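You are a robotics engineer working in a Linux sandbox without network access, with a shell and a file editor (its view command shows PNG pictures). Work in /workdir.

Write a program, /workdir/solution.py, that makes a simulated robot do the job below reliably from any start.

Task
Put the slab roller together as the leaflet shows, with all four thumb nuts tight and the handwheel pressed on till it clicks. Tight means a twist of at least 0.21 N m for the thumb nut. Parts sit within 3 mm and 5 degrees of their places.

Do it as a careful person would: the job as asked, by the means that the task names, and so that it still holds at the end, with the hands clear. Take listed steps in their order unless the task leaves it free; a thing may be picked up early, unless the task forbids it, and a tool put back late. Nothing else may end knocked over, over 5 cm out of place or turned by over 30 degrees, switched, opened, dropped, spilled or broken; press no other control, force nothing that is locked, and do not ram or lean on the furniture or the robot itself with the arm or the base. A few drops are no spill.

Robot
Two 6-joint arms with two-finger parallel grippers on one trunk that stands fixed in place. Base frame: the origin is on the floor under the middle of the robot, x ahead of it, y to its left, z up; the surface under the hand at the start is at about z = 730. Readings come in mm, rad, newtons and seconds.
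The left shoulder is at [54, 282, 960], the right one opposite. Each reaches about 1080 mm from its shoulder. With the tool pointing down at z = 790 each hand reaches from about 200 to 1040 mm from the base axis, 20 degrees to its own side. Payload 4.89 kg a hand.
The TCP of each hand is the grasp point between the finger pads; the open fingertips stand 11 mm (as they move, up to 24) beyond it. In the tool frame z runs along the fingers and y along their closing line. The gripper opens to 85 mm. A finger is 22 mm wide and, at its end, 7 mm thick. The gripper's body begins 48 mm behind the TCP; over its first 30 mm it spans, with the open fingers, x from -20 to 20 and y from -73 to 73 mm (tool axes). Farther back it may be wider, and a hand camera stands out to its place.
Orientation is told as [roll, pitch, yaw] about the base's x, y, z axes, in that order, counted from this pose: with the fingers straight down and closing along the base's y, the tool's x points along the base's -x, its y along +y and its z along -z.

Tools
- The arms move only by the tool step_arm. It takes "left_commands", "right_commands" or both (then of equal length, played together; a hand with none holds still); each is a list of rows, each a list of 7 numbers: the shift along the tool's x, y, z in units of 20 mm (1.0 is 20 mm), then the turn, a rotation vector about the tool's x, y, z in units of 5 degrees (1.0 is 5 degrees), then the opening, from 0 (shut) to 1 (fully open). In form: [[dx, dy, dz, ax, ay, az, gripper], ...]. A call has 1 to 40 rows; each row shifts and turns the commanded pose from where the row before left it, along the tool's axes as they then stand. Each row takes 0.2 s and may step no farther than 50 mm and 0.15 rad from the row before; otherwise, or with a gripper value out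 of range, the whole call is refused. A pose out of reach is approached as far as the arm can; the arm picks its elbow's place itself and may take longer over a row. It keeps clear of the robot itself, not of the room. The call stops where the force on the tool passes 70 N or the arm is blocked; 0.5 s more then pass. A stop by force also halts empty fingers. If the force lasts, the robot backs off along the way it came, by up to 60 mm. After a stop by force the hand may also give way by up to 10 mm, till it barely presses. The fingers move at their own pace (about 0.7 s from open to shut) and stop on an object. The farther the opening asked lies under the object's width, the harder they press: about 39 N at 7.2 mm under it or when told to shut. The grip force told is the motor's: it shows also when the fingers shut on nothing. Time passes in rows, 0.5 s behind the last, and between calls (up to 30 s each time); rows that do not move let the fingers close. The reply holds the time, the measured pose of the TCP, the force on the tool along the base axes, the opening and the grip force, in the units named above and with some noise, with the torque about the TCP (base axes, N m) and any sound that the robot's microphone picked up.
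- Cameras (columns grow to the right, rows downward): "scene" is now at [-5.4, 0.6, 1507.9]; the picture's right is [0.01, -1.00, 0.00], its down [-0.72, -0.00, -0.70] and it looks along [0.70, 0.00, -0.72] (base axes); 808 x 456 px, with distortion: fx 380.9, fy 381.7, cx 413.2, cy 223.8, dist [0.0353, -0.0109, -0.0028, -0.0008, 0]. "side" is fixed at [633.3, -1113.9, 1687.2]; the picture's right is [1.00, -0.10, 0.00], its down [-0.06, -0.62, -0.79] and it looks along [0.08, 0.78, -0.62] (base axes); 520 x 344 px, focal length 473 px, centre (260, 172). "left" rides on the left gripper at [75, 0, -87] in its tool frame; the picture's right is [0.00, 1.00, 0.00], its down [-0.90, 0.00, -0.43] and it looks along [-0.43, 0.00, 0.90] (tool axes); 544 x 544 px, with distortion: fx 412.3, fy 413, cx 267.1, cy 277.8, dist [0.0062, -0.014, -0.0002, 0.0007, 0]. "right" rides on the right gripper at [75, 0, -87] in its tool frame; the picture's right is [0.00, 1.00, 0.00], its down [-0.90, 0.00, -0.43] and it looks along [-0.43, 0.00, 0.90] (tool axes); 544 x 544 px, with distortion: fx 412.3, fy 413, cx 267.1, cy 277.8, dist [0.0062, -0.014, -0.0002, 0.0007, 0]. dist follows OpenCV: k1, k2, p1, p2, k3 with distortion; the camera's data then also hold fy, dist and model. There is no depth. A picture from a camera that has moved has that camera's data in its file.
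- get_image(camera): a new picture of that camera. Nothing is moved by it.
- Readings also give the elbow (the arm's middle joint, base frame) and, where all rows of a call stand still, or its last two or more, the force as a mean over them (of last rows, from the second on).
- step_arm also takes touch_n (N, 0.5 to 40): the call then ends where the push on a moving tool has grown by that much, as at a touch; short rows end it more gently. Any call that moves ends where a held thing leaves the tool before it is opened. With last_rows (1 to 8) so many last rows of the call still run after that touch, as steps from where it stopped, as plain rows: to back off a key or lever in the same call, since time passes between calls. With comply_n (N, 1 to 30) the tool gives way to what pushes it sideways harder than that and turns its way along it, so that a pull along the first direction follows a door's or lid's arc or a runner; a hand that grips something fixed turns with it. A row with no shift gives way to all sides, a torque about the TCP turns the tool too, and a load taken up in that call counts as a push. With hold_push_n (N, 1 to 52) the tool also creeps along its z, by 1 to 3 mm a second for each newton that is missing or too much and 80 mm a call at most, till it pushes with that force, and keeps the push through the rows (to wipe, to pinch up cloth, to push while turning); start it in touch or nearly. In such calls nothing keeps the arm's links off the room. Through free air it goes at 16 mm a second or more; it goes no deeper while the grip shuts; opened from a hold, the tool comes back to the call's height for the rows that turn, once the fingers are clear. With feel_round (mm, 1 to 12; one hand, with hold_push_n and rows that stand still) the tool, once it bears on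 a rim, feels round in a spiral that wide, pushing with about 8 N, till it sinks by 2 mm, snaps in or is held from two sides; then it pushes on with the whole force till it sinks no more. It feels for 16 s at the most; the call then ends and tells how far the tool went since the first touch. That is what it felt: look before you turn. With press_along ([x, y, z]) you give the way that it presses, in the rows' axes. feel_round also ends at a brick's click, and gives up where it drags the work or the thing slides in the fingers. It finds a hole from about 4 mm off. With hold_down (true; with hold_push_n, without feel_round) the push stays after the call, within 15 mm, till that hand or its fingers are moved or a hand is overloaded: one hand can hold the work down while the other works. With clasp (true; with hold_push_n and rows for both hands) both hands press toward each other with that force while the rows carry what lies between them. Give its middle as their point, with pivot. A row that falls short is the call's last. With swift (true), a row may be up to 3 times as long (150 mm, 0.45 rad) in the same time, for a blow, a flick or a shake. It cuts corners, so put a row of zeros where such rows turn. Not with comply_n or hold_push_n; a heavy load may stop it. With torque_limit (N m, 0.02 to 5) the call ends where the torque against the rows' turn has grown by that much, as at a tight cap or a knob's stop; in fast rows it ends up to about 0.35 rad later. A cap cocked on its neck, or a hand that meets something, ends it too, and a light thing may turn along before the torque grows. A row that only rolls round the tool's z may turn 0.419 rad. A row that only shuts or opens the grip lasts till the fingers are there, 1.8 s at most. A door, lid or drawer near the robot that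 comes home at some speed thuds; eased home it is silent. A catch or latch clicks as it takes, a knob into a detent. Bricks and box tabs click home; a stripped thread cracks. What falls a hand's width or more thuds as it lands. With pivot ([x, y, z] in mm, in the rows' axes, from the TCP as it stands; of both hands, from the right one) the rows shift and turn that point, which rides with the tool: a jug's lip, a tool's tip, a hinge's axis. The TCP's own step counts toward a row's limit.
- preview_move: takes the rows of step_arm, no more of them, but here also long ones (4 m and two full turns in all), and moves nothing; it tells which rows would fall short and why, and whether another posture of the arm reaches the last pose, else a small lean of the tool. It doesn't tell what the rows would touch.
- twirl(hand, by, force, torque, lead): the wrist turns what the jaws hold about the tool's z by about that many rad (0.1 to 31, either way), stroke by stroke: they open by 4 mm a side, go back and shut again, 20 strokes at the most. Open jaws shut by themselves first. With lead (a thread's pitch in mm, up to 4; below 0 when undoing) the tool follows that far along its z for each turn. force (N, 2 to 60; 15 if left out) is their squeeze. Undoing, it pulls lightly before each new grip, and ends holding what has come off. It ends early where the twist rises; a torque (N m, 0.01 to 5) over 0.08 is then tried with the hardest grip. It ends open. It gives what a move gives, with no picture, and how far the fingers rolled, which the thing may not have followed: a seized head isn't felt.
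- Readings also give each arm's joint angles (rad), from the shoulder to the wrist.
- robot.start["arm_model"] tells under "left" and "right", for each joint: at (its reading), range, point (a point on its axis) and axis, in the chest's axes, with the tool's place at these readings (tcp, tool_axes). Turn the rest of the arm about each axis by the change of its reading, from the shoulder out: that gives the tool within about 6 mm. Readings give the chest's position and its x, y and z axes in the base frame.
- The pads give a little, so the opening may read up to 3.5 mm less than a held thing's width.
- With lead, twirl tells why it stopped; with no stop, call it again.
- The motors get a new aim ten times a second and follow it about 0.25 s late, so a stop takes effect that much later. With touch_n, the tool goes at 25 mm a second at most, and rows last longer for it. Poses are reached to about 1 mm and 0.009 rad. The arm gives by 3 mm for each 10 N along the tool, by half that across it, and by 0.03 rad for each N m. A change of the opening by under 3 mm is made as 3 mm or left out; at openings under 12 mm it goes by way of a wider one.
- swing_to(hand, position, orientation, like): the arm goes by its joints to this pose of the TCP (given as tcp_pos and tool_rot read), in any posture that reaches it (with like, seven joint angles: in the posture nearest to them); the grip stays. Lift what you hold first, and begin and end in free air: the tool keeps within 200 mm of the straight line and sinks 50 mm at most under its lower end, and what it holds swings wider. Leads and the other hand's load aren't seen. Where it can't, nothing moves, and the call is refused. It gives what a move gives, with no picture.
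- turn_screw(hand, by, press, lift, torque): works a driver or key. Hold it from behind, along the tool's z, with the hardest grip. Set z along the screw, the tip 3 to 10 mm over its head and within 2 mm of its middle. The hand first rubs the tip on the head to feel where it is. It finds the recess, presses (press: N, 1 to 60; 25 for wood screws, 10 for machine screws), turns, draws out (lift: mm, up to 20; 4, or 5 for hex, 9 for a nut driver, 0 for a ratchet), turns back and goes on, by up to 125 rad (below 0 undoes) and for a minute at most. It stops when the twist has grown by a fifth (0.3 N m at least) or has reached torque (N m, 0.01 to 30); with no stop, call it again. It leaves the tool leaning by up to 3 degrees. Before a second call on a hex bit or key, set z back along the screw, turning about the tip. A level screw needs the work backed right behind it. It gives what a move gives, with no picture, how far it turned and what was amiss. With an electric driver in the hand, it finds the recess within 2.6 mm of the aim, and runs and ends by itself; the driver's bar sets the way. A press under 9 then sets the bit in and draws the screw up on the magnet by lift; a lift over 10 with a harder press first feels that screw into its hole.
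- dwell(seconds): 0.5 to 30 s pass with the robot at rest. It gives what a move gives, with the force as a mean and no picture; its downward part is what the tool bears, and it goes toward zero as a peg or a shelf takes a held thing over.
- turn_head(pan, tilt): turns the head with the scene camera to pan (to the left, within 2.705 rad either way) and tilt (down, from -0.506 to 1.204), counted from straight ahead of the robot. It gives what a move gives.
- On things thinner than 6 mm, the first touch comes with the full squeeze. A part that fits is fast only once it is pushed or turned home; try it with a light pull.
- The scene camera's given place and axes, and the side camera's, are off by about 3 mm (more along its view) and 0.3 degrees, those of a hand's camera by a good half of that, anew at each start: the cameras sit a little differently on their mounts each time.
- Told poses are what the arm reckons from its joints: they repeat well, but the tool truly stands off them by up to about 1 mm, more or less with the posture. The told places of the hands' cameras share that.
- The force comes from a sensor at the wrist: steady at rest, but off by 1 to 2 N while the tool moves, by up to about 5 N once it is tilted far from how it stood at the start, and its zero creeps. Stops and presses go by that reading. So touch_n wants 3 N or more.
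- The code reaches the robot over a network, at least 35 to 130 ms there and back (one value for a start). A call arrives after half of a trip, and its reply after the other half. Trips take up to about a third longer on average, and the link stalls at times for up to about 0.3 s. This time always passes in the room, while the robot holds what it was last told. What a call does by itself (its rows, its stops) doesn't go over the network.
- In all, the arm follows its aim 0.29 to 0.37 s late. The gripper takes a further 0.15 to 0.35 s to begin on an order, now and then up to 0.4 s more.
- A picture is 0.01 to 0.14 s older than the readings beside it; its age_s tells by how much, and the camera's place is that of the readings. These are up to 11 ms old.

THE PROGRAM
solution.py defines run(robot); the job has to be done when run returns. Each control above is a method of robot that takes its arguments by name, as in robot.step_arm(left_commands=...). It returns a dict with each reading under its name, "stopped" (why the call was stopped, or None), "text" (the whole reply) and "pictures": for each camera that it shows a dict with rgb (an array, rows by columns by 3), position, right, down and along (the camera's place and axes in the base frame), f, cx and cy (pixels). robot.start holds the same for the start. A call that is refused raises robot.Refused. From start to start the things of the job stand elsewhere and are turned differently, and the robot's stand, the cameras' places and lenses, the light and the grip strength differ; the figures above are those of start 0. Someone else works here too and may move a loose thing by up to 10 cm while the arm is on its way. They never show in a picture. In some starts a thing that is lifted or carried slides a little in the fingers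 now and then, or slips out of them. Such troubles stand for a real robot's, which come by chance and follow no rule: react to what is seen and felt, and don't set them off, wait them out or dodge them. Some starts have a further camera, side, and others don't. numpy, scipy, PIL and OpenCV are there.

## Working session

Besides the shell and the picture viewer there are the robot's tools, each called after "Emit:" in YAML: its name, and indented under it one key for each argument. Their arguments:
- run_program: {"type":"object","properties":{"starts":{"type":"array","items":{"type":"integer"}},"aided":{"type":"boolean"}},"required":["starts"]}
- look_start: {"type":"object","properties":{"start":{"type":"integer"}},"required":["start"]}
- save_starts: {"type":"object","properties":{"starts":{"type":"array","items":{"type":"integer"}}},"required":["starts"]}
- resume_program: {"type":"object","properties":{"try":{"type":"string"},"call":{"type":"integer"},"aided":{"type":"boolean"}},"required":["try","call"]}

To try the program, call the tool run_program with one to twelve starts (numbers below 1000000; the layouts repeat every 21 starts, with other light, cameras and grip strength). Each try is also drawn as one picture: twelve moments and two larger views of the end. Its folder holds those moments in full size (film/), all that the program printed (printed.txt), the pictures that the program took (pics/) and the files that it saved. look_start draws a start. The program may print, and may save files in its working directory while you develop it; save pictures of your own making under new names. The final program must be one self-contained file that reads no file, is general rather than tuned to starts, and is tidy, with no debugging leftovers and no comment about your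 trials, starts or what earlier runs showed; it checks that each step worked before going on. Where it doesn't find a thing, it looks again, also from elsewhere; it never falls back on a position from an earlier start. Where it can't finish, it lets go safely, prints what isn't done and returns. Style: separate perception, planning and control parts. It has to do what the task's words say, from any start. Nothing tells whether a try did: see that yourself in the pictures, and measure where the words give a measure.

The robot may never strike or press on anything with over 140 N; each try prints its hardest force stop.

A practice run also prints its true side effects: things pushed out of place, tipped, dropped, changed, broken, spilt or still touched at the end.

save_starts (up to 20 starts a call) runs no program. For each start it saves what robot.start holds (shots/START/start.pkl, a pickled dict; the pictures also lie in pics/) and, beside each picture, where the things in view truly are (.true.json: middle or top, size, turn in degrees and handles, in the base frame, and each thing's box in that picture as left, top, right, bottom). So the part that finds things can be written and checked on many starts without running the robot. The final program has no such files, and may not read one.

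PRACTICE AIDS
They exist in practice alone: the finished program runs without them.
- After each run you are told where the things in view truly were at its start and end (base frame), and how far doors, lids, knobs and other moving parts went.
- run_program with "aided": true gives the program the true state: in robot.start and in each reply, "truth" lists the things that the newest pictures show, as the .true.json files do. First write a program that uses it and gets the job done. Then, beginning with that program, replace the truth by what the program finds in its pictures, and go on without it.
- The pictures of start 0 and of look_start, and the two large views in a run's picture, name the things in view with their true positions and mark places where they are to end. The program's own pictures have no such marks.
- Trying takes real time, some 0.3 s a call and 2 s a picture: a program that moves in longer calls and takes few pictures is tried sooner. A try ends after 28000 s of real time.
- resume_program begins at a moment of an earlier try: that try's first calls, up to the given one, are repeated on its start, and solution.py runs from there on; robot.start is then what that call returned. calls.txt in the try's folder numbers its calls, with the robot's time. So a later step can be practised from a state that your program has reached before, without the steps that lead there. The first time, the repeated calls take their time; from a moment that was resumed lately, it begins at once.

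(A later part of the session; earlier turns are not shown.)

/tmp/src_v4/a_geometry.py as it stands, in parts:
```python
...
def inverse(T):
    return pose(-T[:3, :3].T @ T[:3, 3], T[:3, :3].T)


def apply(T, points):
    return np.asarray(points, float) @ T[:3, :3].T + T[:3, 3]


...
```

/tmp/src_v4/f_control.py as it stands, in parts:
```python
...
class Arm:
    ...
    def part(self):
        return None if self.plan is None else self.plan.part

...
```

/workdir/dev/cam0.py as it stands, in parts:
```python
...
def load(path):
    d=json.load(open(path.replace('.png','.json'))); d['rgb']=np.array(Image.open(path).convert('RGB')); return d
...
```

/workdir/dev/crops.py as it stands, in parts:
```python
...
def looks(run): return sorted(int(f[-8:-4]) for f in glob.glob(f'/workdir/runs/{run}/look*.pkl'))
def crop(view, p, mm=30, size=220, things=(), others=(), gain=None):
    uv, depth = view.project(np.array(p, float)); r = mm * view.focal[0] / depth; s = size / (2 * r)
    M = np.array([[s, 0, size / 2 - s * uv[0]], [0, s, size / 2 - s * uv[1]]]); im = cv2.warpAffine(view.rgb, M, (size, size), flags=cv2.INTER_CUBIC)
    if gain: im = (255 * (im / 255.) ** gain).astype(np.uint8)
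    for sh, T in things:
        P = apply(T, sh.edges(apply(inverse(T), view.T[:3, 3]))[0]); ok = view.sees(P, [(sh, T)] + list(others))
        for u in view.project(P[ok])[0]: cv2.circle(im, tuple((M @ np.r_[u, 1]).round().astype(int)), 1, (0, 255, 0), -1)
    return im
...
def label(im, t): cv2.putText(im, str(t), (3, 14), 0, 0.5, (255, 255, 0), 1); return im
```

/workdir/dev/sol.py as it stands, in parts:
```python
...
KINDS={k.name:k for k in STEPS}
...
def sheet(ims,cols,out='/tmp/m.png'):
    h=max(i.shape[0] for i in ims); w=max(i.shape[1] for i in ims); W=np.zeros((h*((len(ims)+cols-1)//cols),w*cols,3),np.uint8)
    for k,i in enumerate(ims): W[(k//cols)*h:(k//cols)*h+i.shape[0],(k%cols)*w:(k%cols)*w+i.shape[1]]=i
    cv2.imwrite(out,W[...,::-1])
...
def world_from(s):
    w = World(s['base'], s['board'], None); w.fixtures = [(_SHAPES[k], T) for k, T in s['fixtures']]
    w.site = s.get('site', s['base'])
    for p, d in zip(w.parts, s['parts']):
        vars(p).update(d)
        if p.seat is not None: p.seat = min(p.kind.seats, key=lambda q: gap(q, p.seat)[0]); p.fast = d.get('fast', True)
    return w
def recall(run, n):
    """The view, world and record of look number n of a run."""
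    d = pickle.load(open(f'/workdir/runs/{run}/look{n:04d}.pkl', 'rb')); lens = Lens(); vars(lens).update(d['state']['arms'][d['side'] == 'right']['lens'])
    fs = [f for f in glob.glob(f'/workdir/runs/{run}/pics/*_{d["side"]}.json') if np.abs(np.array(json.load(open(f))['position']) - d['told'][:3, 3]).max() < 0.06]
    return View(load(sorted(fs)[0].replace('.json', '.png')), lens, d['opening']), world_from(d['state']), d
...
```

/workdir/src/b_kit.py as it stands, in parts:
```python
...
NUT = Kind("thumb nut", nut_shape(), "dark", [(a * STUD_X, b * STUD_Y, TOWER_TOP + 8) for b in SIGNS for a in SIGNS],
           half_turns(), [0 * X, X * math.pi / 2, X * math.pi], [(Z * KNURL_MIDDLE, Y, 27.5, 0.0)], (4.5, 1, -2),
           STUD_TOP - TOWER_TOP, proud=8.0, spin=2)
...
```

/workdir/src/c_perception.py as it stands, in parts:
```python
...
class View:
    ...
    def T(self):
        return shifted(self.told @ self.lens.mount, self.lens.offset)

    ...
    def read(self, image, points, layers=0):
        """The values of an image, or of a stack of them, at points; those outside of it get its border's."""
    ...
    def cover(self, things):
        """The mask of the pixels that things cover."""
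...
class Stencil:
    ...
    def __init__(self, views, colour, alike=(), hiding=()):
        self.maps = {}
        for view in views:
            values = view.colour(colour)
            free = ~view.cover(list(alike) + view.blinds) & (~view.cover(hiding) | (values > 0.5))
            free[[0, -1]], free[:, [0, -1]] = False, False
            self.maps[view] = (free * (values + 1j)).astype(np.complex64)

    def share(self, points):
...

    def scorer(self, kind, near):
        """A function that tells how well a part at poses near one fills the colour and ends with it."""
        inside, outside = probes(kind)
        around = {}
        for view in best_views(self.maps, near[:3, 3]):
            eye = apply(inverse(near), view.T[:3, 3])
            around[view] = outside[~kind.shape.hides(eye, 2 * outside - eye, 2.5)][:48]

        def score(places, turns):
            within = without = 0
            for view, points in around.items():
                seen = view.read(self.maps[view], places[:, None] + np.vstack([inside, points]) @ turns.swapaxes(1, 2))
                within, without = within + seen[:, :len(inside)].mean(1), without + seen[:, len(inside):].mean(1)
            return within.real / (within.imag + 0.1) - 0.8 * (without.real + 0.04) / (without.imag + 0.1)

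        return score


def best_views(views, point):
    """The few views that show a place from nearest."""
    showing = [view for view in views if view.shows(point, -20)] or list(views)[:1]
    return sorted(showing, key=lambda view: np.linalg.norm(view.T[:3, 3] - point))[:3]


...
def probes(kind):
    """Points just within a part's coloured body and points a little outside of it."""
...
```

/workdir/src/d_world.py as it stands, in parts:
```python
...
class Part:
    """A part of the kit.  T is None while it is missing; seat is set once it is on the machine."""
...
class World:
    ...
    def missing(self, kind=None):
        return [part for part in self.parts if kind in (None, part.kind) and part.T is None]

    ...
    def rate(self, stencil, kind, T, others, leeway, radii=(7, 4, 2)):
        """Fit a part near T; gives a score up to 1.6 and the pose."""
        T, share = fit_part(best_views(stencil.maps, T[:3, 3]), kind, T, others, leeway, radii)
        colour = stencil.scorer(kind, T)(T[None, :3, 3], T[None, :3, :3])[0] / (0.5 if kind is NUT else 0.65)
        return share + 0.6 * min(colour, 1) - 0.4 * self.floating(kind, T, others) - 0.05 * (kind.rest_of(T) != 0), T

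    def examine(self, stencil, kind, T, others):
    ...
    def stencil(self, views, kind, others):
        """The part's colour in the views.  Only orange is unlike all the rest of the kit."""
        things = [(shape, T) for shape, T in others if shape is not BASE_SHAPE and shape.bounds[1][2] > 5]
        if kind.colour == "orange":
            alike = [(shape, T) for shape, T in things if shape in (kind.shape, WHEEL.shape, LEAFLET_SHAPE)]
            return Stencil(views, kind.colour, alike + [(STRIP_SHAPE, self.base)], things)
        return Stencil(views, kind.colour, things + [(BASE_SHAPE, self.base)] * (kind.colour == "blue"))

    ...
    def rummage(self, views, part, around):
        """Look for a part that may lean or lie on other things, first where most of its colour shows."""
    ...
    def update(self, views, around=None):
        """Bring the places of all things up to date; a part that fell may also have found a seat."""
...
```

```bash
cd /workdir && cat src/g_job.py; cat dev/x_drop.py; cat dev/t_rum.py
```

```text
PARK = vec(380, 540, 1080)
SURVEY = (((-10, 290, -14), 0, 480), ((40, 0, 0), -90, 430), ((0, 300, -14), 50, 430))
LOOK_BACK = 68.0
NUT_TWIST = 0.4  # N m, well over what counts as tight
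MOST_PRESS = 29.0  # N; more would shove the whole machine
PATIENCE = 14


class Job:
    """The steps of the leaflet, each with its checks."""

    def __init__(self, robot):
        self.robot, self.world, self.scene_lens = robot, None, Lens()
        self.arms = [Arm(robot, side) for side in ("left", "right")]
        self.doubts, self.searches = [], 0

    # ---- Getting about ----------------------------------------------------------------

    def travel(self, arm, goal):
        """Move through free air; the other arm first gets out of the way."""
        for other in self.arms:
            if other is not arm:
                self.park(other)
        arm.parked = False
        self.follow_route(arm, goal)

    def follow_route(self, arm, goal):
        """Go slowly and feel for a touch where the way is narrow, and where a part is brought down."""
        load = None if arm.part is None else (arm.part.kind.shape, arm.held)
        up, across, down = plan_route(Room(self.world, arm.part), arm, arm.aim, goal, arm.opening, load)
        legs = [leg for leg in (up, across, down._replace(narrow=down.narrow or load is not None)) if leg.poses]
        for narrow, group in itertools.groupby(legs, key=lambda leg: leg.narrow):
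            if not arm.play([T for leg in group for T in leg.poses], **({"touch_n": 9} if narrow else {})):
                raise Trouble(f"a move was stopped ({arm.stopped})", arm.tcp[:3, 3])

    def park(self, arm):
        if not arm.parked:
            self.follow_route(arm, tool_pose(PARK * (1, arm.sign, 1)))
            arm.parked = True

    def reach_in(self, arm, tool):
        """Bring the open fingers to a part along their own line, feeling for anything in the way."""
        self.travel(arm, tool @ pose(-Z * 35))
        arm.settle(tool @ pose(-Z * 35), 1.0)
        if not arm.push(tool[:3, 3] - arm.tcp[:3, 3], touch_n=6):
            arm.back_off(40)
            raise Trouble("the fingers met something", tool[:3, 3])

    # ---- Looking ----------------------------------------------------------------------

    def look_at(self, arm, points, wanted, opening=FULL_OPENING, part=None, unlike=()):
        """A view of the points in a list, which is empty if the hand cannot get to see them."""
        T = plan_look(Room(self.world, part), arm, points, wanted, max(opening, arm.opening), unlike)
        if T is None:
            return []
        self.travel(arm, T)
        arm.jaws(opening)
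        return [arm.look()]

    def look_around(self, arm, sights):
        views = []
        for target, yaw, distance in sights:
            target = apply(self.world.site, vec(*target) * (1, arm.sign, 1))
            views += self.look_at(arm, target[None], look_pose(target, arm.sign * yaw * DEGREE, distance))
        return views

    def overview(self):
        """The head's view and the base's pose in it; the head turns if the base does not show."""
        for head in (None, (0.0, 0.8), (0.35, 0.65), (-0.35, 0.65), (0.0, 0.5)):
            if head is not None:
                self.robot.turn_head(pan=head[0], tilt=head[1])
            view = View(self.robot.get_image(camera="scene")["pictures"]["scene"], self.scene_lens)
            view.learn_cast()
            base = find_base([view])
            if base is not None:
                return view, base
        raise Trouble("the base is not to be seen")

    def survey(self):
        """Find the base, learn how the cameras sit, and find the parts."""
        for arm in self.arms:
            above = shifted(arm.aim, Z * max(0, PARK[2] - arm.aim[2, 3]))
            arm.grip, arm.parked = FULL_OPENING, True
            arm.play(between(arm.aim, above, FAST) + between(above, tool_pose(PARK * (1, arm.sign, 1)), FAST))
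        scene, rough = self.overview()
        self.world = World(rough, find_board(scene, [scene], rough, []), None)
        views, bases = [], []
        for arm in self.arms:
            own = self.look_around(arm, SURVEY)
            if not own:
                raise Trouble(f"the {arm.side} hand cannot get to see the board")
            own[0].learn_cast()
            bases.append(calibrate(own, bases[0] if bases else rough))
            views += own
        base = levelled(np.mean(bases, 0))
        for lens, seen in zip([arm.lens for arm in self.arms] + [self.scene_lens], bases + [rough]):
            lens.offset = (base - seen)[:3, 3]
        board = find_board(scene, views, base, [(BASE_SHAPE, base)])
        self.world = World(base, board, find_leaflet(scene, views, base, board))
        self.world.find_all(views)
        for _ in range(2):
            if self.world.missing():
                self.search_everywhere()
            for part in self.world.parts:
                if part.T is not None and not part.sure and part.kind is not NUT:
                    self.search_near(part.T[:3, 3])
        self.world.add_stands()
        note("survey", base[:3, 3], [part.kind.name for part in self.world.missing()])

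    def search_near(self, place):
        """Look again around a place where things are not as they were thought to be."""
        arm = min(self.arms, key=lambda arm: np.linalg.norm(arm.kinematics.shoulder - place) + 150 * arm.parked)
        target, views = vec(*place[:2], self.world.ground(place) + 20), []
        for yaw in (0, -70 * arm.sign):
            views += self.look_at(arm, target[None], look_pose(target, yaw * DEGREE, 360),
                                  unlike=[view.tool for view in views])
        self.world.update(views, place)

    def search_everywhere(self):
        """Look over the whole table again, each time from other sides."""
        self.searches += 1
        sights = [((x + 110 * (self.searches % 2), y, z), wrap(yaw + 40 * self.searches, 180), distance)
                  for (x, y, z), yaw, distance in SURVEY]
        self.world.update([view for arm in self.arms for view in self.look_around(arm, sights)])

    def inspect(self, plan):
        """Look at a part from close by, and from a second side where it lies oddly or shows poorly."""
        part, kind, world = plan.part, plan.part.kind, self.world
        points, others, views = apply(part.T, probes(kind)[0]), world.things(part), []
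        for _ in range(2):
            views += self.look_at(plan.arm, points, plan.take.tool @ pose(-Z * LOOK_BACK), plan.take.opening, part,
                                  [view.tool for view in views])
            if not views:
                raise Trouble(f"the hand cannot get to see the {kind.name}")
            score, T = world.examine(world.stencil(views, kind, others), kind, part.T, others)
            note("close look", kind.name, round(score, 2), offset_from(kind.nearest(T, part.T), part.T) * (1, 1, 1, 57, 57, 57))
            if score < HOPELESS or (score > SURE and kind.rest_of(T) == 0):
                break
        if score < LIKELY or gap(T, part.T)[0] > 15:
            place, part.T = part.T[:3, 3], None
            raise Trouble(f"the {kind.name} is not where it was", place)
        part.T = kind.nearest(T, part.T)

    def confirm(self, arm, part, seat, proud):
        """See that a part is in its seat, or stands out of it by proud; where in doubt, from a second side too."""
        kind, world, views = part.kind, self.world, [arm.look()]
        place = part.T = shifted(world.base @ seat, -world.way_in(kind) * proud)
        world.track_base(views)
        T = world.sight_at_seat(views, part, seat, [proud])
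        if T is None or not world.sits(kind, T, seat, proud):
            for _ in range(2):
                views += self.look_at(arm, apply(place, probes(kind)[0]), look_pose(place[:3, 3], 0, 220), part=part,
                                      unlike=[view.tool for view in views])
            world.track_base(views)
            T = world.sight_at_seat(views, part, seat, np.arange(0, kind.entry + 4, 7))
        world.place(part, T, seat)
        if T is None or not world.sits(kind, T, seat, proud):
            raise Trouble(f"the {kind.name} is not in its seat", place[:3, 3] if T is None else None)

    # ---- Taking and laying down -------------------------------------------------------

    def take(self, plan):
        arm, part, grip, kind = plan.arm, plan.part, plan.grip, plan.part.kind
        try:
            self.inspect(plan)
            stance = plan_take(Room(self.world, part), arm, grip, take_options(arm, part, grip), np.inf)
            if stance is None:
                raise Trouble(f"the {kind.name} cannot be taken that way")
            arm.jaws(stance.opening)
            self.reach_in(arm, stance.tool)
            held = inverse(arm.tcp) @ kind.nearest(part.T, arm.tcp @ inverse(grip.G))
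            arm.jaws(0)
            if not -4 < arm.opening - grip.width < 2:
                arm.jaws(stance.opening)
                arm.back_off(40)
                raise Trouble(f"the fingers missed the {kind.name}", part.T[:3, 3])
        except Trouble:
            part.failures.append(plan.take.tool)
            raise
        arm.plan, arm.held = plan._replace(take=stance), inverse(grip.G)
        arm.held[[0, 2], 3] = held[[0, 2], 3]
        arm.push(Z * 25, 8.0)

    def let_go(self, arm, opening):
        arm.part.T, arm.plan = arm.tcp @ arm.held, None
        arm.jaws(opening)
        arm.back_off(LOOK_BACK)

    def lay_down(self, arm, stance):
        self.travel(arm, shifted(stance.tool, Z * 20))
        arm.push(-Z * 21, touch_n=4)
        part = arm.part
        self.let_go(arm, stance.opening)
        part.T = self.world.settled(part.kind, part.T)

    # ---- Fitting ----------------------------------------------------------------------

    def line_up(self, plan):
        """Bring the held part before its seat; gives the tool's pose that has it in the seat."""
        arm, kind, world = plan.arm, plan.part.kind, self.world
        way = world.way_in(kind)
        goal = kind.nearest(world.base @ plan.seat, plan.put.tool @ arm.held) @ inverse(arm.held)
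        self.travel(arm, shifted(goal, -way * (kind.entry + 12)))
        view = arm.look()
        arm.held = sight_held(view, kind, arm.held, world.things(arm.part))
        world.track_base([view], arm.part, [(kind.shape, view.tool @ arm.held)])
        goal = kind.nearest(world.base @ plan.seat, arm.tcp @ arm.held) @ inverse(arm.held)
        end = shifted(goal, Z * plan.put.short)
        if (not -4 < arm.opening - plan.grip.width < 2 or arm.kinematics.stretch(end) > 0.996
                or Room(world, arm.part).arm_clearance(arm, end, arm.opening, ROOMY) < -0.5):
            raise Trouble(f"the {kind.name} has shifted too far in the fingers")
        arm.settle(shifted(goal, -way * (kind.entry + 3)))
        return goal

    def slide_in(self, plan, goal, feel):
        """Push the held part gently to its seat and tell how far it is left short.

        Where the part butts, the hand feels round; without feel, only once the part has entered.
        """
        arm, kind, short = plan.arm, plan.part.kind, plan.put.short
        way = self.world.way_in(kind)

        def left():
            return (goal - arm.tcp)[:3, 3] @ way

        for touch in (6, 9, 9, 9, 9):
            before = left()
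            arm.push(way * (before - short - kind.proud + (0 if short else 1.5)), touch_n=touch, comply_n=3)
            note("left", round(left(), 1), "aside", (arm.tcp - goal)[:3, 3])
            stuck = left() > before - 3
            if left() < short + kind.proud + 2 or (stuck and not feel and left() > kind.entry - 5):
                break
            if stuck:
                arm.play([arm.aim] * 2, hold_push_n=8, feel_round=4, press_along=(way @ arm.tcp[:3, :3]).tolist())
        return left()

    def mount(self, plan):
        arm, kind = plan.arm, plan.part.kind
        for attempt in range(3):
            left = self.slide_in(plan, self.line_up(plan), feel=attempt > 0)
            if left < plan.put.short + kind.proud + 4:
                self.let_go(arm, plan.put.opening)
                return self.confirm(arm, plan.part, plan.seat, kind.proud)
            arm.push(-self.world.way_in(kind) * (kind.entry + 12 - left), GENTLE)
        raise Trouble(f"the {kind.name} does not go in", arm.tcp[:3, 3])

    def get_ready(self, part, tools, opening):
        """Choose an arm and one of the tool poses for work on a part, and set the jaws for it."""
        chosen = plan_fastening(self.world, self.arms, part, tools, opening)
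        if chosen is None:
            raise Trouble(f"no hand gets at the {part.kind.name}", part.T[:3, 3])
        arm, tool = chosen
        self.travel(arm, tool @ pose(-Z * LOOK_BACK))
        arm.jaws(opening)
        return arm, tool

    def tighten(self, nut):
        """Run a nut down its stud till the twist has risen."""
        grip, floor = upright_grip(NUT), (self.world.base @ nut.seat)[2, 3]
        arm, tool = self.get_ready(nut, np.array(NUT.alike(nut.T)) @ grip.G, grip.width + 13)
        self.reach_in(arm, tool)
        high = nut.T[2, 3] - floor
        for _ in range(5):
            high -= arm.twirl(31.0, NUT_TWIST, THREAD_PITCH) * THREAD_PITCH / (2 * math.pi)
            tight = "torque asked" in arm.stopped
            arm.jaws(grip.width + 13)
            if tight:
                break
            upright = turned(arm.aim, swing(arm.aim[:3, 2], -Z))[:3, :3]
            arm.settle(pose(tool[:3, 3] + Z * (floor + max(high, 1.0) - nut.T[2, 3]), upright), 0.8)
        arm.back_off(LOOK_BACK)
        self.confirm(arm, nut, nut.seat, 0.0)
        if not tight:
            raise Trouble("a thumb nut does not get tight")
        nut.fast = True

    def press_on(self, wheel):
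        """Press on the wheel's hub with the shut fingertips till it clicks."""
        way = self.world.way_in(WHEEL)
        arm, tool = self.get_ready(wheel, [pressing_pose(wheel.T, way)], 0.0)
        self.travel(arm, shifted(tool, -way * 14))
        arm.push(way * 20, touch_n=5)
        for _ in range(16):
            if arm.heard("snap", "click") or -arm.force @ way > MOST_PRESS:
                break
            arm.push(way * (1.5 if -arm.force @ way < MOST_PRESS - 8 else 0.8))
        clicked = arm.heard("snap", "click")
        arm.move(shifted(tool, -way * 20), GENTLE)
        if not clicked:
            raise Trouble("the handwheel does not click", wheel.T[:3, 3])
        wheel.fast = True
        self.centre(wheel)

    def centre(self, wheel):
        """The press has shifted the roller within its play: draw it back by the wheel's rim."""
        grip, place = upright_grip(WHEEL), self.world.base @ wheel.seat
        arm, tool = self.get_ready(wheel, np.array(WHEEL.alike(place)) @ grip.G, grip.width + 14)
        self.world.track_base([arm.look()])
        self.reach_in(arm, self.world.base @ wheel.seat @ inverse(place) @ tool)
        arm.jaws(0)
        arm.jaws(grip.width + 14)
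        arm.back_off(LOOK_BACK)
        self.confirm(arm, wheel, wheel.seat, 0.0)

    # ---- The whole job ----------------------------------------------------------------

    def advance(self, kind, seat):
        """Do the next thing that a seat needs."""
        world = self.world
        if world.occupant(seat) is not None:
            return (self.tighten if kind is NUT else self.press_on)(world.occupant(seat))
        if not world.loose(kind):
            return self.search_everywhere()
        plan = plan_next(world, self.arms, kind, seat)
        if plan is None:
            raise Trouble(f"no hand can take the {kind.name}", world.loose(kind)[0].T[:3, 3])
        note_plan(plan)
        self.take(plan)
        if plan.seat is not None:
            return self.mount(plan)
        self.lay_down(plan.arm, plan.put)
        plan.part.regrips += 1

    def recover(self):
        """Put back what a hand still holds, and look again wherever things went otherwise than planned."""
        for arm in self.arms:
            if arm.plan is not None:
                self.lay_down(arm, arm.plan.take)
        while self.doubts:
            self.search_near(self.doubts.pop())

    def assemble(self):
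        attempts = collections.Counter()
        while self.world.open_steps():
            kind, seat = self.world.open_steps()[0]
            attempts[id(seat)] += 1
            if attempts[id(seat)] > PATIENCE:
                raise Trouble(f"the {kind.name} could not be fitted")
            try:
                self.recover()
                self.advance(*self.world.open_steps()[0])
                note_state(self)
            except Trouble as trouble:
                print("Trying again:", trouble)
                note("TROUBLE", trouble)
                self.doubts += [] if trouble.place is None else [trouble.place]

    def withdraw(self):
        """Empty the hands and take them clear of the work."""
        for arm in self.arms:
            try:
                if arm.plan is not None:
                    self.lay_down(arm, arm.plan.take)
                self.park(arm)
            except Trouble as trouble:
                print(f"The {arm.side} hand is not clear:", trouble)


def run(robot):
    job = Job(robot)
    try:
        job.survey()
        note_state(job)
        job.assemble()
        print("Done: the slab roller is together.")
    except Trouble as trouble:
        steps = STEPS if job.world is None else [kind for kind, _ in job.world.open_steps()]
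        print(f"Stopped: {trouble}. Not done:", ", ".join(kind.name for kind in steps))
    job.withdraw()
# dev only: let parts fall on the way, to practise the recovery
import random as _random
DROP_KINDS, DROP_CHANCE, LAST_KIND, MOST_DROPS = (LOWER, PLAIN, GAP, DRIVEN, CAP), 0.45, CAP, 4
_RNG = [None]; _DROPPED = []
_follow = Job.follow_route
def _rng(job):
    if _RNG[0] is None: _RNG[0] = _random.Random(int(abs(job.world.site[0, 3] * 7 + job.world.site[1, 3]) * 1000) + _N[0])
    return _RNG[0]
def follow_route(self, arm, goal):
    part = arm.part
    if part is not None and part.kind in DROP_KINDS and part not in _DROPPED and len(_DROPPED) < MOST_DROPS and gap(arm.aim, goal)[0] > 60:
        rng = _rng(self)
        if rng.random() < DROP_CHANCE:
            _DROPPED.append(part)
            poses = [T for leg in plan_route(Room(self.world, part), arm, arm.aim, goal, arm.opening, (part.kind.shape, arm.held)) for T in leg.poses]
            k = rng.randrange(1, len(poses)); ahead = poses[:k + 2]
            steps = [inverse(A) @ B for A, B in zip([arm.aim] + ahead, ahead)]
            rows = [[*(s[:3, 3] / 20).tolist(), *(turn_of(s[:3, :3]) / (5 * DEGREE)).tolist(), 0.0 if i < k - 1 else (arm.opening + 9) / 85] for i, s in enumerate(steps)][:40]
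            arm.call("step_arm", **{f"{arm.side}_commands": rows}); arm.aim = arm.tcp
            note("DROP", part.kind.name, k, len(poses), arm.tcp[:3, 3] - self.world.base[:3, 3]); print("DROP", part.kind.name, (arm.tcp[:3, 3] - self.world.base[:3, 3]).round())
            arm.grip = 0.0; arm.play([arm.aim]); arm.play([arm.aim])
    return _follow(self, arm, goal)
Job.follow_route = follow_route
_open = World.open_steps
World.open_steps = lambda w: [(k, s) for k, s in _open(w) if STEPS.index(k) <= STEPS.index(LAST_KIND)]
def _tighten(self, nut): nut.fast = True
Job.tighten = _tighten
from crops import *
def case(run,ns,name,place=None,ground=True):
    R=[recall(run,n) for n in ns]; V=[r[0] for r in R]; W=R[-1][1]; kind=KINDS[name]
    W.track_base(V)
    if place is None:
        cam=V[0].T; place=apply(cam,Z*360)
    t0=time.time()
    if ground: W.find(V,kind,place)
    print(run,ns,name,'missing after find',len(W.missing(kind)),'%.0fs'%(time.time()-t0))
    ims=[]
    for part in W.missing(kind):
        t0=time.time(); W.rummage(V,part,place); print('  ->',None if part.T is None else part.T[:3,3].round(),'%.0fs'%(time.time()-t0))
    things=[(kind.shape,p.T) for p in W.loose(kind)]
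    return [label(crop(v,place,170,400,things,[(BASE_SHAPE,W.base)],0.7),f'{run} {n}') for v,n in zip(V,ns)][:2]
if __name__=='__main__':
    VERB[0]=1; ims=[]
    for c in [('015_start37',(108,110),'gap block'),('015_start38',(90,93),'gap block'),('015_start38',(103,105),'gap block'),('015_start37',(148,150),'gap block')]:
        try: ims+=case(*c)
        except Exception as e: import traceback; traceback.print_exc()
    sheet(ims,4)
```

View /tmp/m.png

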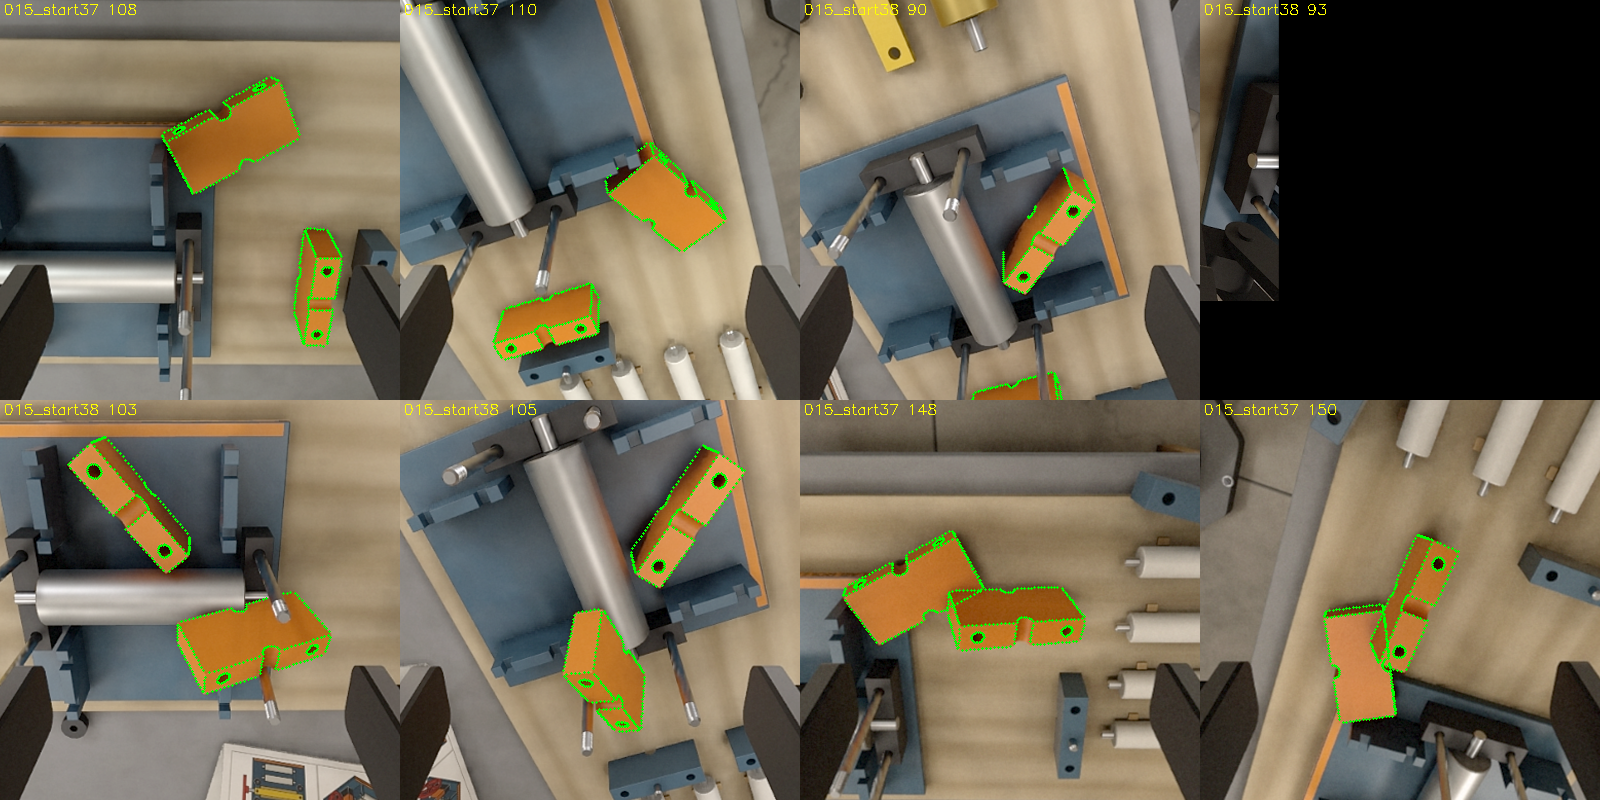

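```bash
cd /workdir && cat build.py dev/sol.py dev/crops.py dev/t_survey.py dev/t_nut1.py dev/ev.sh; ls dev
```

```text
"""build.py [dev [state.pkl] [extra.py]] | final"""
import sys, glob, re, base64, zlib
src = ''.join(open(f).read() for f in sorted(glob.glob('/workdir/src/[a-y]_*.py')))
if sys.argv[1] == 'final':
    src = ''.join(l for l in src.splitlines(True) if not re.match(r'\s*note(_\w+)?\(', l))
else:
    st = [a for a in sys.argv[2:] if a.endswith('.pkl')]
    src += '\nRESUME = %r\n' % (base64.b64encode(zlib.compress(open(st[0], 'rb').read())).decode() if st else None)
    src += open('/workdir/dev/wrap.py').read()
    for a in sys.argv[2:]:
        if a.endswith('.py'): src += '\n' + open(a).read()
compile(src, 'solution.py', 'exec'); open('/workdir/solution.py', 'w').write(src); print(len(src.splitlines()), 'lines')
import glob as _g, sys, json, pickle, time, os
for _f in sorted(_g.glob('/workdir/src/[a-y]_*.py')): exec(compile(open(_f).read(),_f,'exec'))
import glob
VERB=[0]
def note(*a):
    if VERB[0]: print(*a)
from cam0 import load
np.set_printoptions(precision=2,suppress=True,linewidth=200)
KINDS={k.name:k for k in STEPS}
def truth(i):
    seen={}
    for f in sorted(glob.glob(f'/workdir/shots/{i}/pics/*.true.json')):
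        for t in json.load(open(f))['things']: seen[(t['name'],tuple(t['centre']))]=t
    out=[]
    for (n,c),t in seen.items():
        c=vec(*c); R=np.eye(3)
        if 'block' in n or 'cap' in n or 'guard' in n: R=turn(Z*math.radians(t['yaw']+90))
        if 'cap' in n: c[2]=762
        if 'gap' in n: c[2]=767.5
        if 'driven' in n: c[1]+=20.5
        if 'nut' in n: R=turn(Y*math.radians(t['tilt']))
        out.append((KINDS[n],pose(c,R),t))
    b=[T for n,T,t in out if n is PLAIN][0][:3,3]+(149,259.7,-8)
    return out,b
def draw(view,things,others=(),s=1.0,col=(0,255,0),im=None):
    im=cv2.resize(view.rgb,None,fx=s,fy=s,interpolation=cv2.INTER_CUBIC) if im is None else im
    for sh,T in things:
        P=apply(T,sh.edges(apply(inverse(T),view.T[:3,3]))[0]); ok=view.sees(P,[(sh,T)]+list(others))
        for u in view.project(P[ok])[0]: cv2.circle(im,tuple(((u+0.5)*s-0.5).round().astype(int)),1 if s>1.2 else 0,col,-1)
    return im
def sheet(ims,cols,out='/tmp/m.png'):
    h=max(i.shape[0] for i in ims); w=max(i.shape[1] for i in ims); W=np.zeros((h*((len(ims)+cols-1)//cols),w*cols,3),np.uint8)
    for k,i in enumerate(ims): W[(k//cols)*h:(k//cols)*h+i.shape[0],(k%cols)*w:(k%cols)*w+i.shape[1]]=i
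    cv2.imwrite(out,W[...,::-1])
def note_call(*a): pass
def note_plan(*a): pass
def note_state(*a): pass
_SHAPES = {'base': BASE_SHAPE, 'leaflet': LEAFLET_SHAPE, **{k.name: k.stand for k in STEPS if k.stand is not None}}
def world_from(s):
    w = World(s['base'], s['board'], None); w.fixtures = [(_SHAPES[k], T) for k, T in s['fixtures']]
    w.site = s.get('site', s['base'])
    for p, d in zip(w.parts, s['parts']):
        vars(p).update(d)
        if p.seat is not None: p.seat = min(p.kind.seats, key=lambda q: gap(q, p.seat)[0]); p.fast = d.get('fast', True)
    return w
def recall(run, n):
    """The view, world and record of look number n of a run."""
    d = pickle.load(open(f'/workdir/runs/{run}/look{n:04d}.pkl', 'rb')); lens = Lens(); vars(lens).update(d['state']['arms'][d['side'] == 'right']['lens'])
    fs = [f for f in glob.glob(f'/workdir/runs/{run}/pics/*_{d["side"]}.json') if np.abs(np.array(json.load(open(f))['position']) - d['told'][:3, 3]).max() < 0.06]
    return View(load(sorted(fs)[0].replace('.json', '.png')), lens, d['opening']), world_from(d['state']), d
class FakeArm:
    def __init__(s,start,side):
        s.side=side; s.kinematics=Kinematics(start,side); s.parked=False; s.tcp=tool_pose((380,540 if side=='left' else -540,1080))
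def arms_from(d): return [FakeArm(d['state']['start'],k) for k in ('left','right')]
def show(P,W):
    if P is None: return 'None'
    g=P.grip; return f'{P.part.kind.name[:9]:9} {"seat" if P.seat is not None else "REST"} {P.arm.side[0]} c{P.cost:.1f} g{g.cost:.1f} take {P.take.cost:.1f} l{lean_of(P.take.tool)/DEGREE:.0f} o{P.take.opening-g.width:.0f} put {P.put.cost:.1f} l{lean_of(P.put.tool)/DEGREE:.0f} s{P.put.short} from {(P.part.T[:3,3]-W.base[:3,3]).round()} to {((P.put.tool@inverse(g.G))[:3,3]-W.base[:3,3]).round()}'
from sol import *
def looks(run): return sorted(int(f[-8:-4]) for f in glob.glob(f'/workdir/runs/{run}/look*.pkl'))
def crop(view, p, mm=30, size=220, things=(), others=(), gain=None):
    uv, depth = view.project(np.array(p, float)); r = mm * view.focal[0] / depth; s = size / (2 * r)
    M = np.array([[s, 0, size / 2 - s * uv[0]], [0, s, size / 2 - s * uv[1]]]); im = cv2.warpAffine(view.rgb, M, (size, size), flags=cv2.INTER_CUBIC)
    if gain: im = (255 * (im / 255.) ** gain).astype(np.uint8)
    for sh, T in things:
        P = apply(T, sh.edges(apply(inverse(T), view.T[:3, 3]))[0]); ok = view.sees(P, [(sh, T)] + list(others))
        for u in view.project(P[ok])[0]: cv2.circle(im, tuple((M @ np.r_[u, 1]).round().astype(int)), 1, (0, 255, 0), -1)
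    return im
def near_looks(run, p, within=200):
    out = []
    for n in looks(run):
        d = pickle.load(open(f'/workdir/runs/{run}/look{n:04d}.pkl', 'rb'))
        q = apply(inverse(d['told']), np.array(p, float))
        if np.linalg.norm(q) < within and q[2] > 0 and np.abs(q[:2] / q[2]).max() < 0.55: out.append(n)
    return out
def label(im, t): cv2.putText(im, str(t), (3, 14), 0, 0.5, (255, 255, 0), 1); return im
from t_cal import *
for run in sys.argv[1:]:
    V,base,bases=surveyed(run); tr,b=truth(int(run.split('start')[1])%21); views=V['left']+V['right']
    s=pickle.load(open(sorted(glob.glob(f'/workdir/runs/{run}/state*.pkl'))[0],'rb'))
    W=World(base,s['board'],None); W.fixtures=[f for f in world_from(s).fixtures if f[0] is LEAFLET_SHAPE]; t0=time.time(); VERB[0]=int(os.environ.get('V',0)); W.find_all(views); VERB[0]=0
    print(run,'%.0fs'%(time.time()-t0),'missing',[p.kind.name for p in W.missing()])
    for p in W.parts:
        if p.T is None: continue
        c=[(np.linalg.norm(T[:3,3]-p.T[:3,3]),t,T) for k,T,t in tr if k is p.kind]
        if c:
            d,t,T=min(c,key=lambda o:o[0]); a=gap(p.kind.nearest(p.T,T),T)[1]
            if d>2.2 or a>0.1 or (p.kind is NUT and (t['tilt'] or p.T[2,2]<0.99)): print('   ',p.kind.name,p.T[:3,3].round(1),p.T[:3,2].round(2),'off %.1f'%d,'ang %.0f'%(a*57),'tilt',t.get('tilt'))
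from t_nut0 import *
ims=[]
for run,p,ns in cases:
    for group in [[n] for n in ns if n!=580]+[list(g) for g in zip(ns,ns[1:]) if 580 not in g]:
        R=[recall(run,n) for n in group]; V=[r[0] for r in R]; W=R[0][1]
        part=min([q for q in W.parts if q.kind is NUT and q.T is not None],key=lambda q:np.linalg.norm(q.T[:3,3]-p)); others=W.things(part)
        t0=time.time(); sc,T=W.examine(W.stencil(V,NUT,others),NUT,part.T,others)
        print(run,group,'%.2f'%sc,T[:3,3].round(1),T[:3,2].round(2),'%.1fs'%(time.time()-t0))
#!/bin/bash
# ev.sh RUN FROM TO [width]: events only
awk -v a=$2 -v b=$3 '/^#/{n=substr($1,2)+0} n>=a && n<=b && !/^#/ {print n, $0}' /workdir/runs/$1/log.txt | grep -v "STATE\| review \|at seat .* 0.[0-4][0-9]* [0-9.]* \[\|find .* 0\.[0-7][0-9]* \[" | sed 's/  */ /g; s/\[ /[/g; s/lower bearing block/lower/; s/thumb nut/nut/; s/ real .*//; s/; the commanded.*//; s/the force on the tool changed by as much as was asked/touch/' | cut -c1-${4:-130}
cam0.py
chk1.py
colstat.py
crops.py
ev.sh
exp_lib.py
fit_all.py
fit_base.py
fit_base_def.py
fit_fing.py
fit_wheel.py
geofit.py
leaf.py
lg.sh
lib0.py
mont.py
rect_grip.py
sol.py
t_base.py
t_cal.py
t_cal2.py
t_cal3.py
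t_cal4.py
t_chock.py
t_drv.py
t_find.py
t_flip.py
t_flip2.py
t_leaf.py
t_leaf2.py
t_leaf3.py
t_leaf4.py
t_mask.py
t_nut0.py
t_nut1.py
t_nut2.py
t_nut3.py
t_nut4.py
t_nut5.py
t_plan.py
t_regrip.py
t_rum.py
t_survey.py
t_wheel.py
t_wheel2.py
t_wheel3.py
t_wheel4.py
wrap.py
x_drop.py
x_fast.py
x_nut.py
x_survey.py
x_wheel.py
```

```bash
cd /workdir && python - <<'E'
import re
p='src/c_perception.py'; s=open(p).read()
s=s.replace('''        self.maps = {}
        for view in views:
            values = view.colour(colour)
            free = ~view.cover(list(alike) + view.blinds) & (~view.cover(hiding) | (values > 0.5))
            free[[0, -1]], free[:, [0, -1]] = False, False
            self.maps[view] = (free * (values + 1j)).astype(np.complex64)
''','''        self.maps, self.masked = {}, {}
        for view in views:
            values, usable, known = view.colour(colour), ~view.cover(view.blinds), view.cover(alike)
            usable[[0, -1]], usable[:, [0, -1]] = False, False
            free = usable & ~known & (~view.cover(hiding) | (values > 0.5))
            self.maps[view], self.masked[view] = (free * (values + 1j)).astype(np.complex64), usable * known * values
''')
s=s.replace('''    def scorer(self, kind, near):''','''    def blends(self, points):
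        """The share of the points that have the colour where a known thing may show it anyway."""
        return np.mean([view.read(self.masked[view], points) for view in best_views(self.maps, points.mean(0))])

    def scorer(self, kind, near):''')
open(p,'w').write(s)
p='src/d_world.py'; s=open(p).read()
s=s.replace('''/ (0.5 if kind is NUT else 0.65)
        return share''','''/ (0.5 if kind is NUT else 0.65)
        colour = max(colour, stencil.blends(apply(T, probes(kind)[0])))
        return share''')
open(p,'w').write(s)
E
cat > dev/t_false.py <<'E'
# best rummage score for a part that does not exist
from crops import *
import random
random.seed(int(sys.argv[1])); 
for run in sys.argv[2:]:
    L=looks(run)
    for name in ['lower bearing block','gap block','bearing cap','thumb nut','feed roller','guard bar','plain roller']:
        i=random.randrange(8,len(L)-2); 
        R=[recall(run,n) for n in L[i:i+1]]; V=[r[0] for r in R]; W=R[-1][1]; kind=KINDS[name]
        if W.missing() or R[0][2]['opening']<20 and False: continue
        far=[n for n in L[:6]]
        if random.random()<0.5:
            st=pickle.load(open(sorted(glob.glob(f'/workdir/runs/{run}/state*.pkl'))[0],'rb')); W=world_from(st); j=random.choice([0,1,3,4]); V=[]
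            for n in L[j:j+2]:
                v,_,d=recall(run,n); vars(v.lens).update(st['arms'][d['side']=='right']['lens']); V.append(v)
            tag=f'survey{j}'
        else: tag=f'look{L[i]}'; continue
        place=apply(V[0].T,Z*430); part=Part(kind); W.parts.append(part)
        sc=[]; part.seen=lambda T,s: sc.append((s,T))
        t0=time.time(); W.rummage(V,part,place); s,T=sc[0]
        print(run,tag,name,'%.2f'%s,None if T is None else apply(inverse(W.base),T[:3,3]).round(),'%.0fs'%(time.time()-t0),flush=True)
E
sed -i 's/if random.random()<0.5:/if True:/' dev/t_false.py
cd dev && (OMP_NUM_THREADS=1 timeout 560 python t_false.py 1 014_start20 014_start23 014_start24 > /tmp/f1.txt 2>&1 & OMP_NUM_THREADS=1 timeout 560 python t_false.py 2 014_start25 014_start26 014_start27 > /tmp/f2.txt 2>&1; wait); cat /tmp/f1.txt /tmp/f2.txt
```

```text
014_start20 survey0 lower bearing block 0.93 [-285.  164.   18.] 28s
014_start20 survey0 gap block 0.94 [-145.  219.   92.] 45s
014_start20 survey4 bearing cap 1.14 [-65.  46.  59.] 129s
014_start20 survey4 thumb nut 1.18 [ 51. 155.  25.] 11s
014_start20 survey1 feed roller 1.15 [-208.  176.  -13.] 20s
014_start20 survey4 guard bar 1.04 [ -85. -264.   89.] 67s
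014_start20 survey4 plain roller 1.04 [-203. -124.   17.] 33s
014_start23 survey0 lower bearing block 1.07 [159.  31.  24.] 29s
014_start23 survey4 gap block 0.90 [-114.   19.   46.] 38s
014_start23 survey1 bearing cap 1.18 [ 75. -42.  60.] 16s
014_start23 survey0 thumb nut 1.03 [-111.  464.  -17.] 14s
014_start23 survey3 feed roller 0.91 [ 168. -306.  -14.] 24s
014_start23 survey0 guard bar 0.00 None 15s
014_start23 survey0 plain roller 0.80 [233. 256.  36.] 30s
014_start24 survey1 lower bearing block 1.24 [-214.   73.   19.] 3s
014_start24 survey0 gap block 0.77 [-137.  224.   81.] 53s
014_start25 survey0 lower bearing block 1.10 [165.  92.   5.] 33s
014_start25 survey0 gap block 0.57 [ 22. 233.  45.] 37s
014_start25 survey1 bearing cap 1.19 [ 77. -30.  74.] 49s
014_start25 survey3 thumb nut 0.94 [-203. -261.  -11.] 12s
014_start25 survey1 feed roller 0.86 [-200.  183.   25.] 17s
014_start25 survey0 guard bar 0.73 [227. 179.   6.] 32s
014_start25 survey1 plain roller 0.88 [-210.  218.   25.] 23s
014_start26 survey4 lower bearing block 1.53 [-223.  -80.    5.] 4s
014_start26 survey3 gap block 0.56 [-109.  -32.   82.] 20s
014_start26 survey3 bearing cap 0.97 [  25. -105.   50.] 137s
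014_start26 survey0 thumb nut 0.96 [-203.  399.  -21.] 10s
014_start26 survey4 feed roller 1.01 [-192.  -90.   16.] 22s
014_start26 survey4 guard bar 0.80 [ -86. -263.   93.] 54s
014_start26 survey1 plain roller 1.18 [-190.   75.   37.] 20s
014_start27 survey1 lower bearing block 0.93 [158.  53.  29.] 37s
```

```bash
cd /workdir/dev && cat > t_false2.py <<'E'
from crops import *
ims=[]
for run,j,name in [('014_start26',4,'lower bearing block'),('014_start24',1,'lower bearing block'),('014_start20',4,'thumb nut'),('014_start23',1,'bearing cap')]:
    L=looks(run); kind=KINDS[name]
    st=pickle.load(open(sorted(glob.glob(f'/workdir/runs/{run}/state*.pkl'))[0],'rb')); W=world_from(st); V=[]
    for n in L[j:j+2]:
        v,_,d=recall(run,n); vars(v.lens).update(st['arms'][d['side']=='right']['lens']); V.append(v)
    place=apply(V[0].T,Z*430); part=Part(kind); W.parts.append(part)
    W.rummage(V,part,place); T=part.T
    ims+=[label(crop(v,T[:3,3],130,400,[(kind.shape,T)],[],0.7),f'{run} {name}') for v in V]
sheet(ims,4)
E
OMP_NUM_THREADS=1 python t_false2.py
```

```text
(no output)
```

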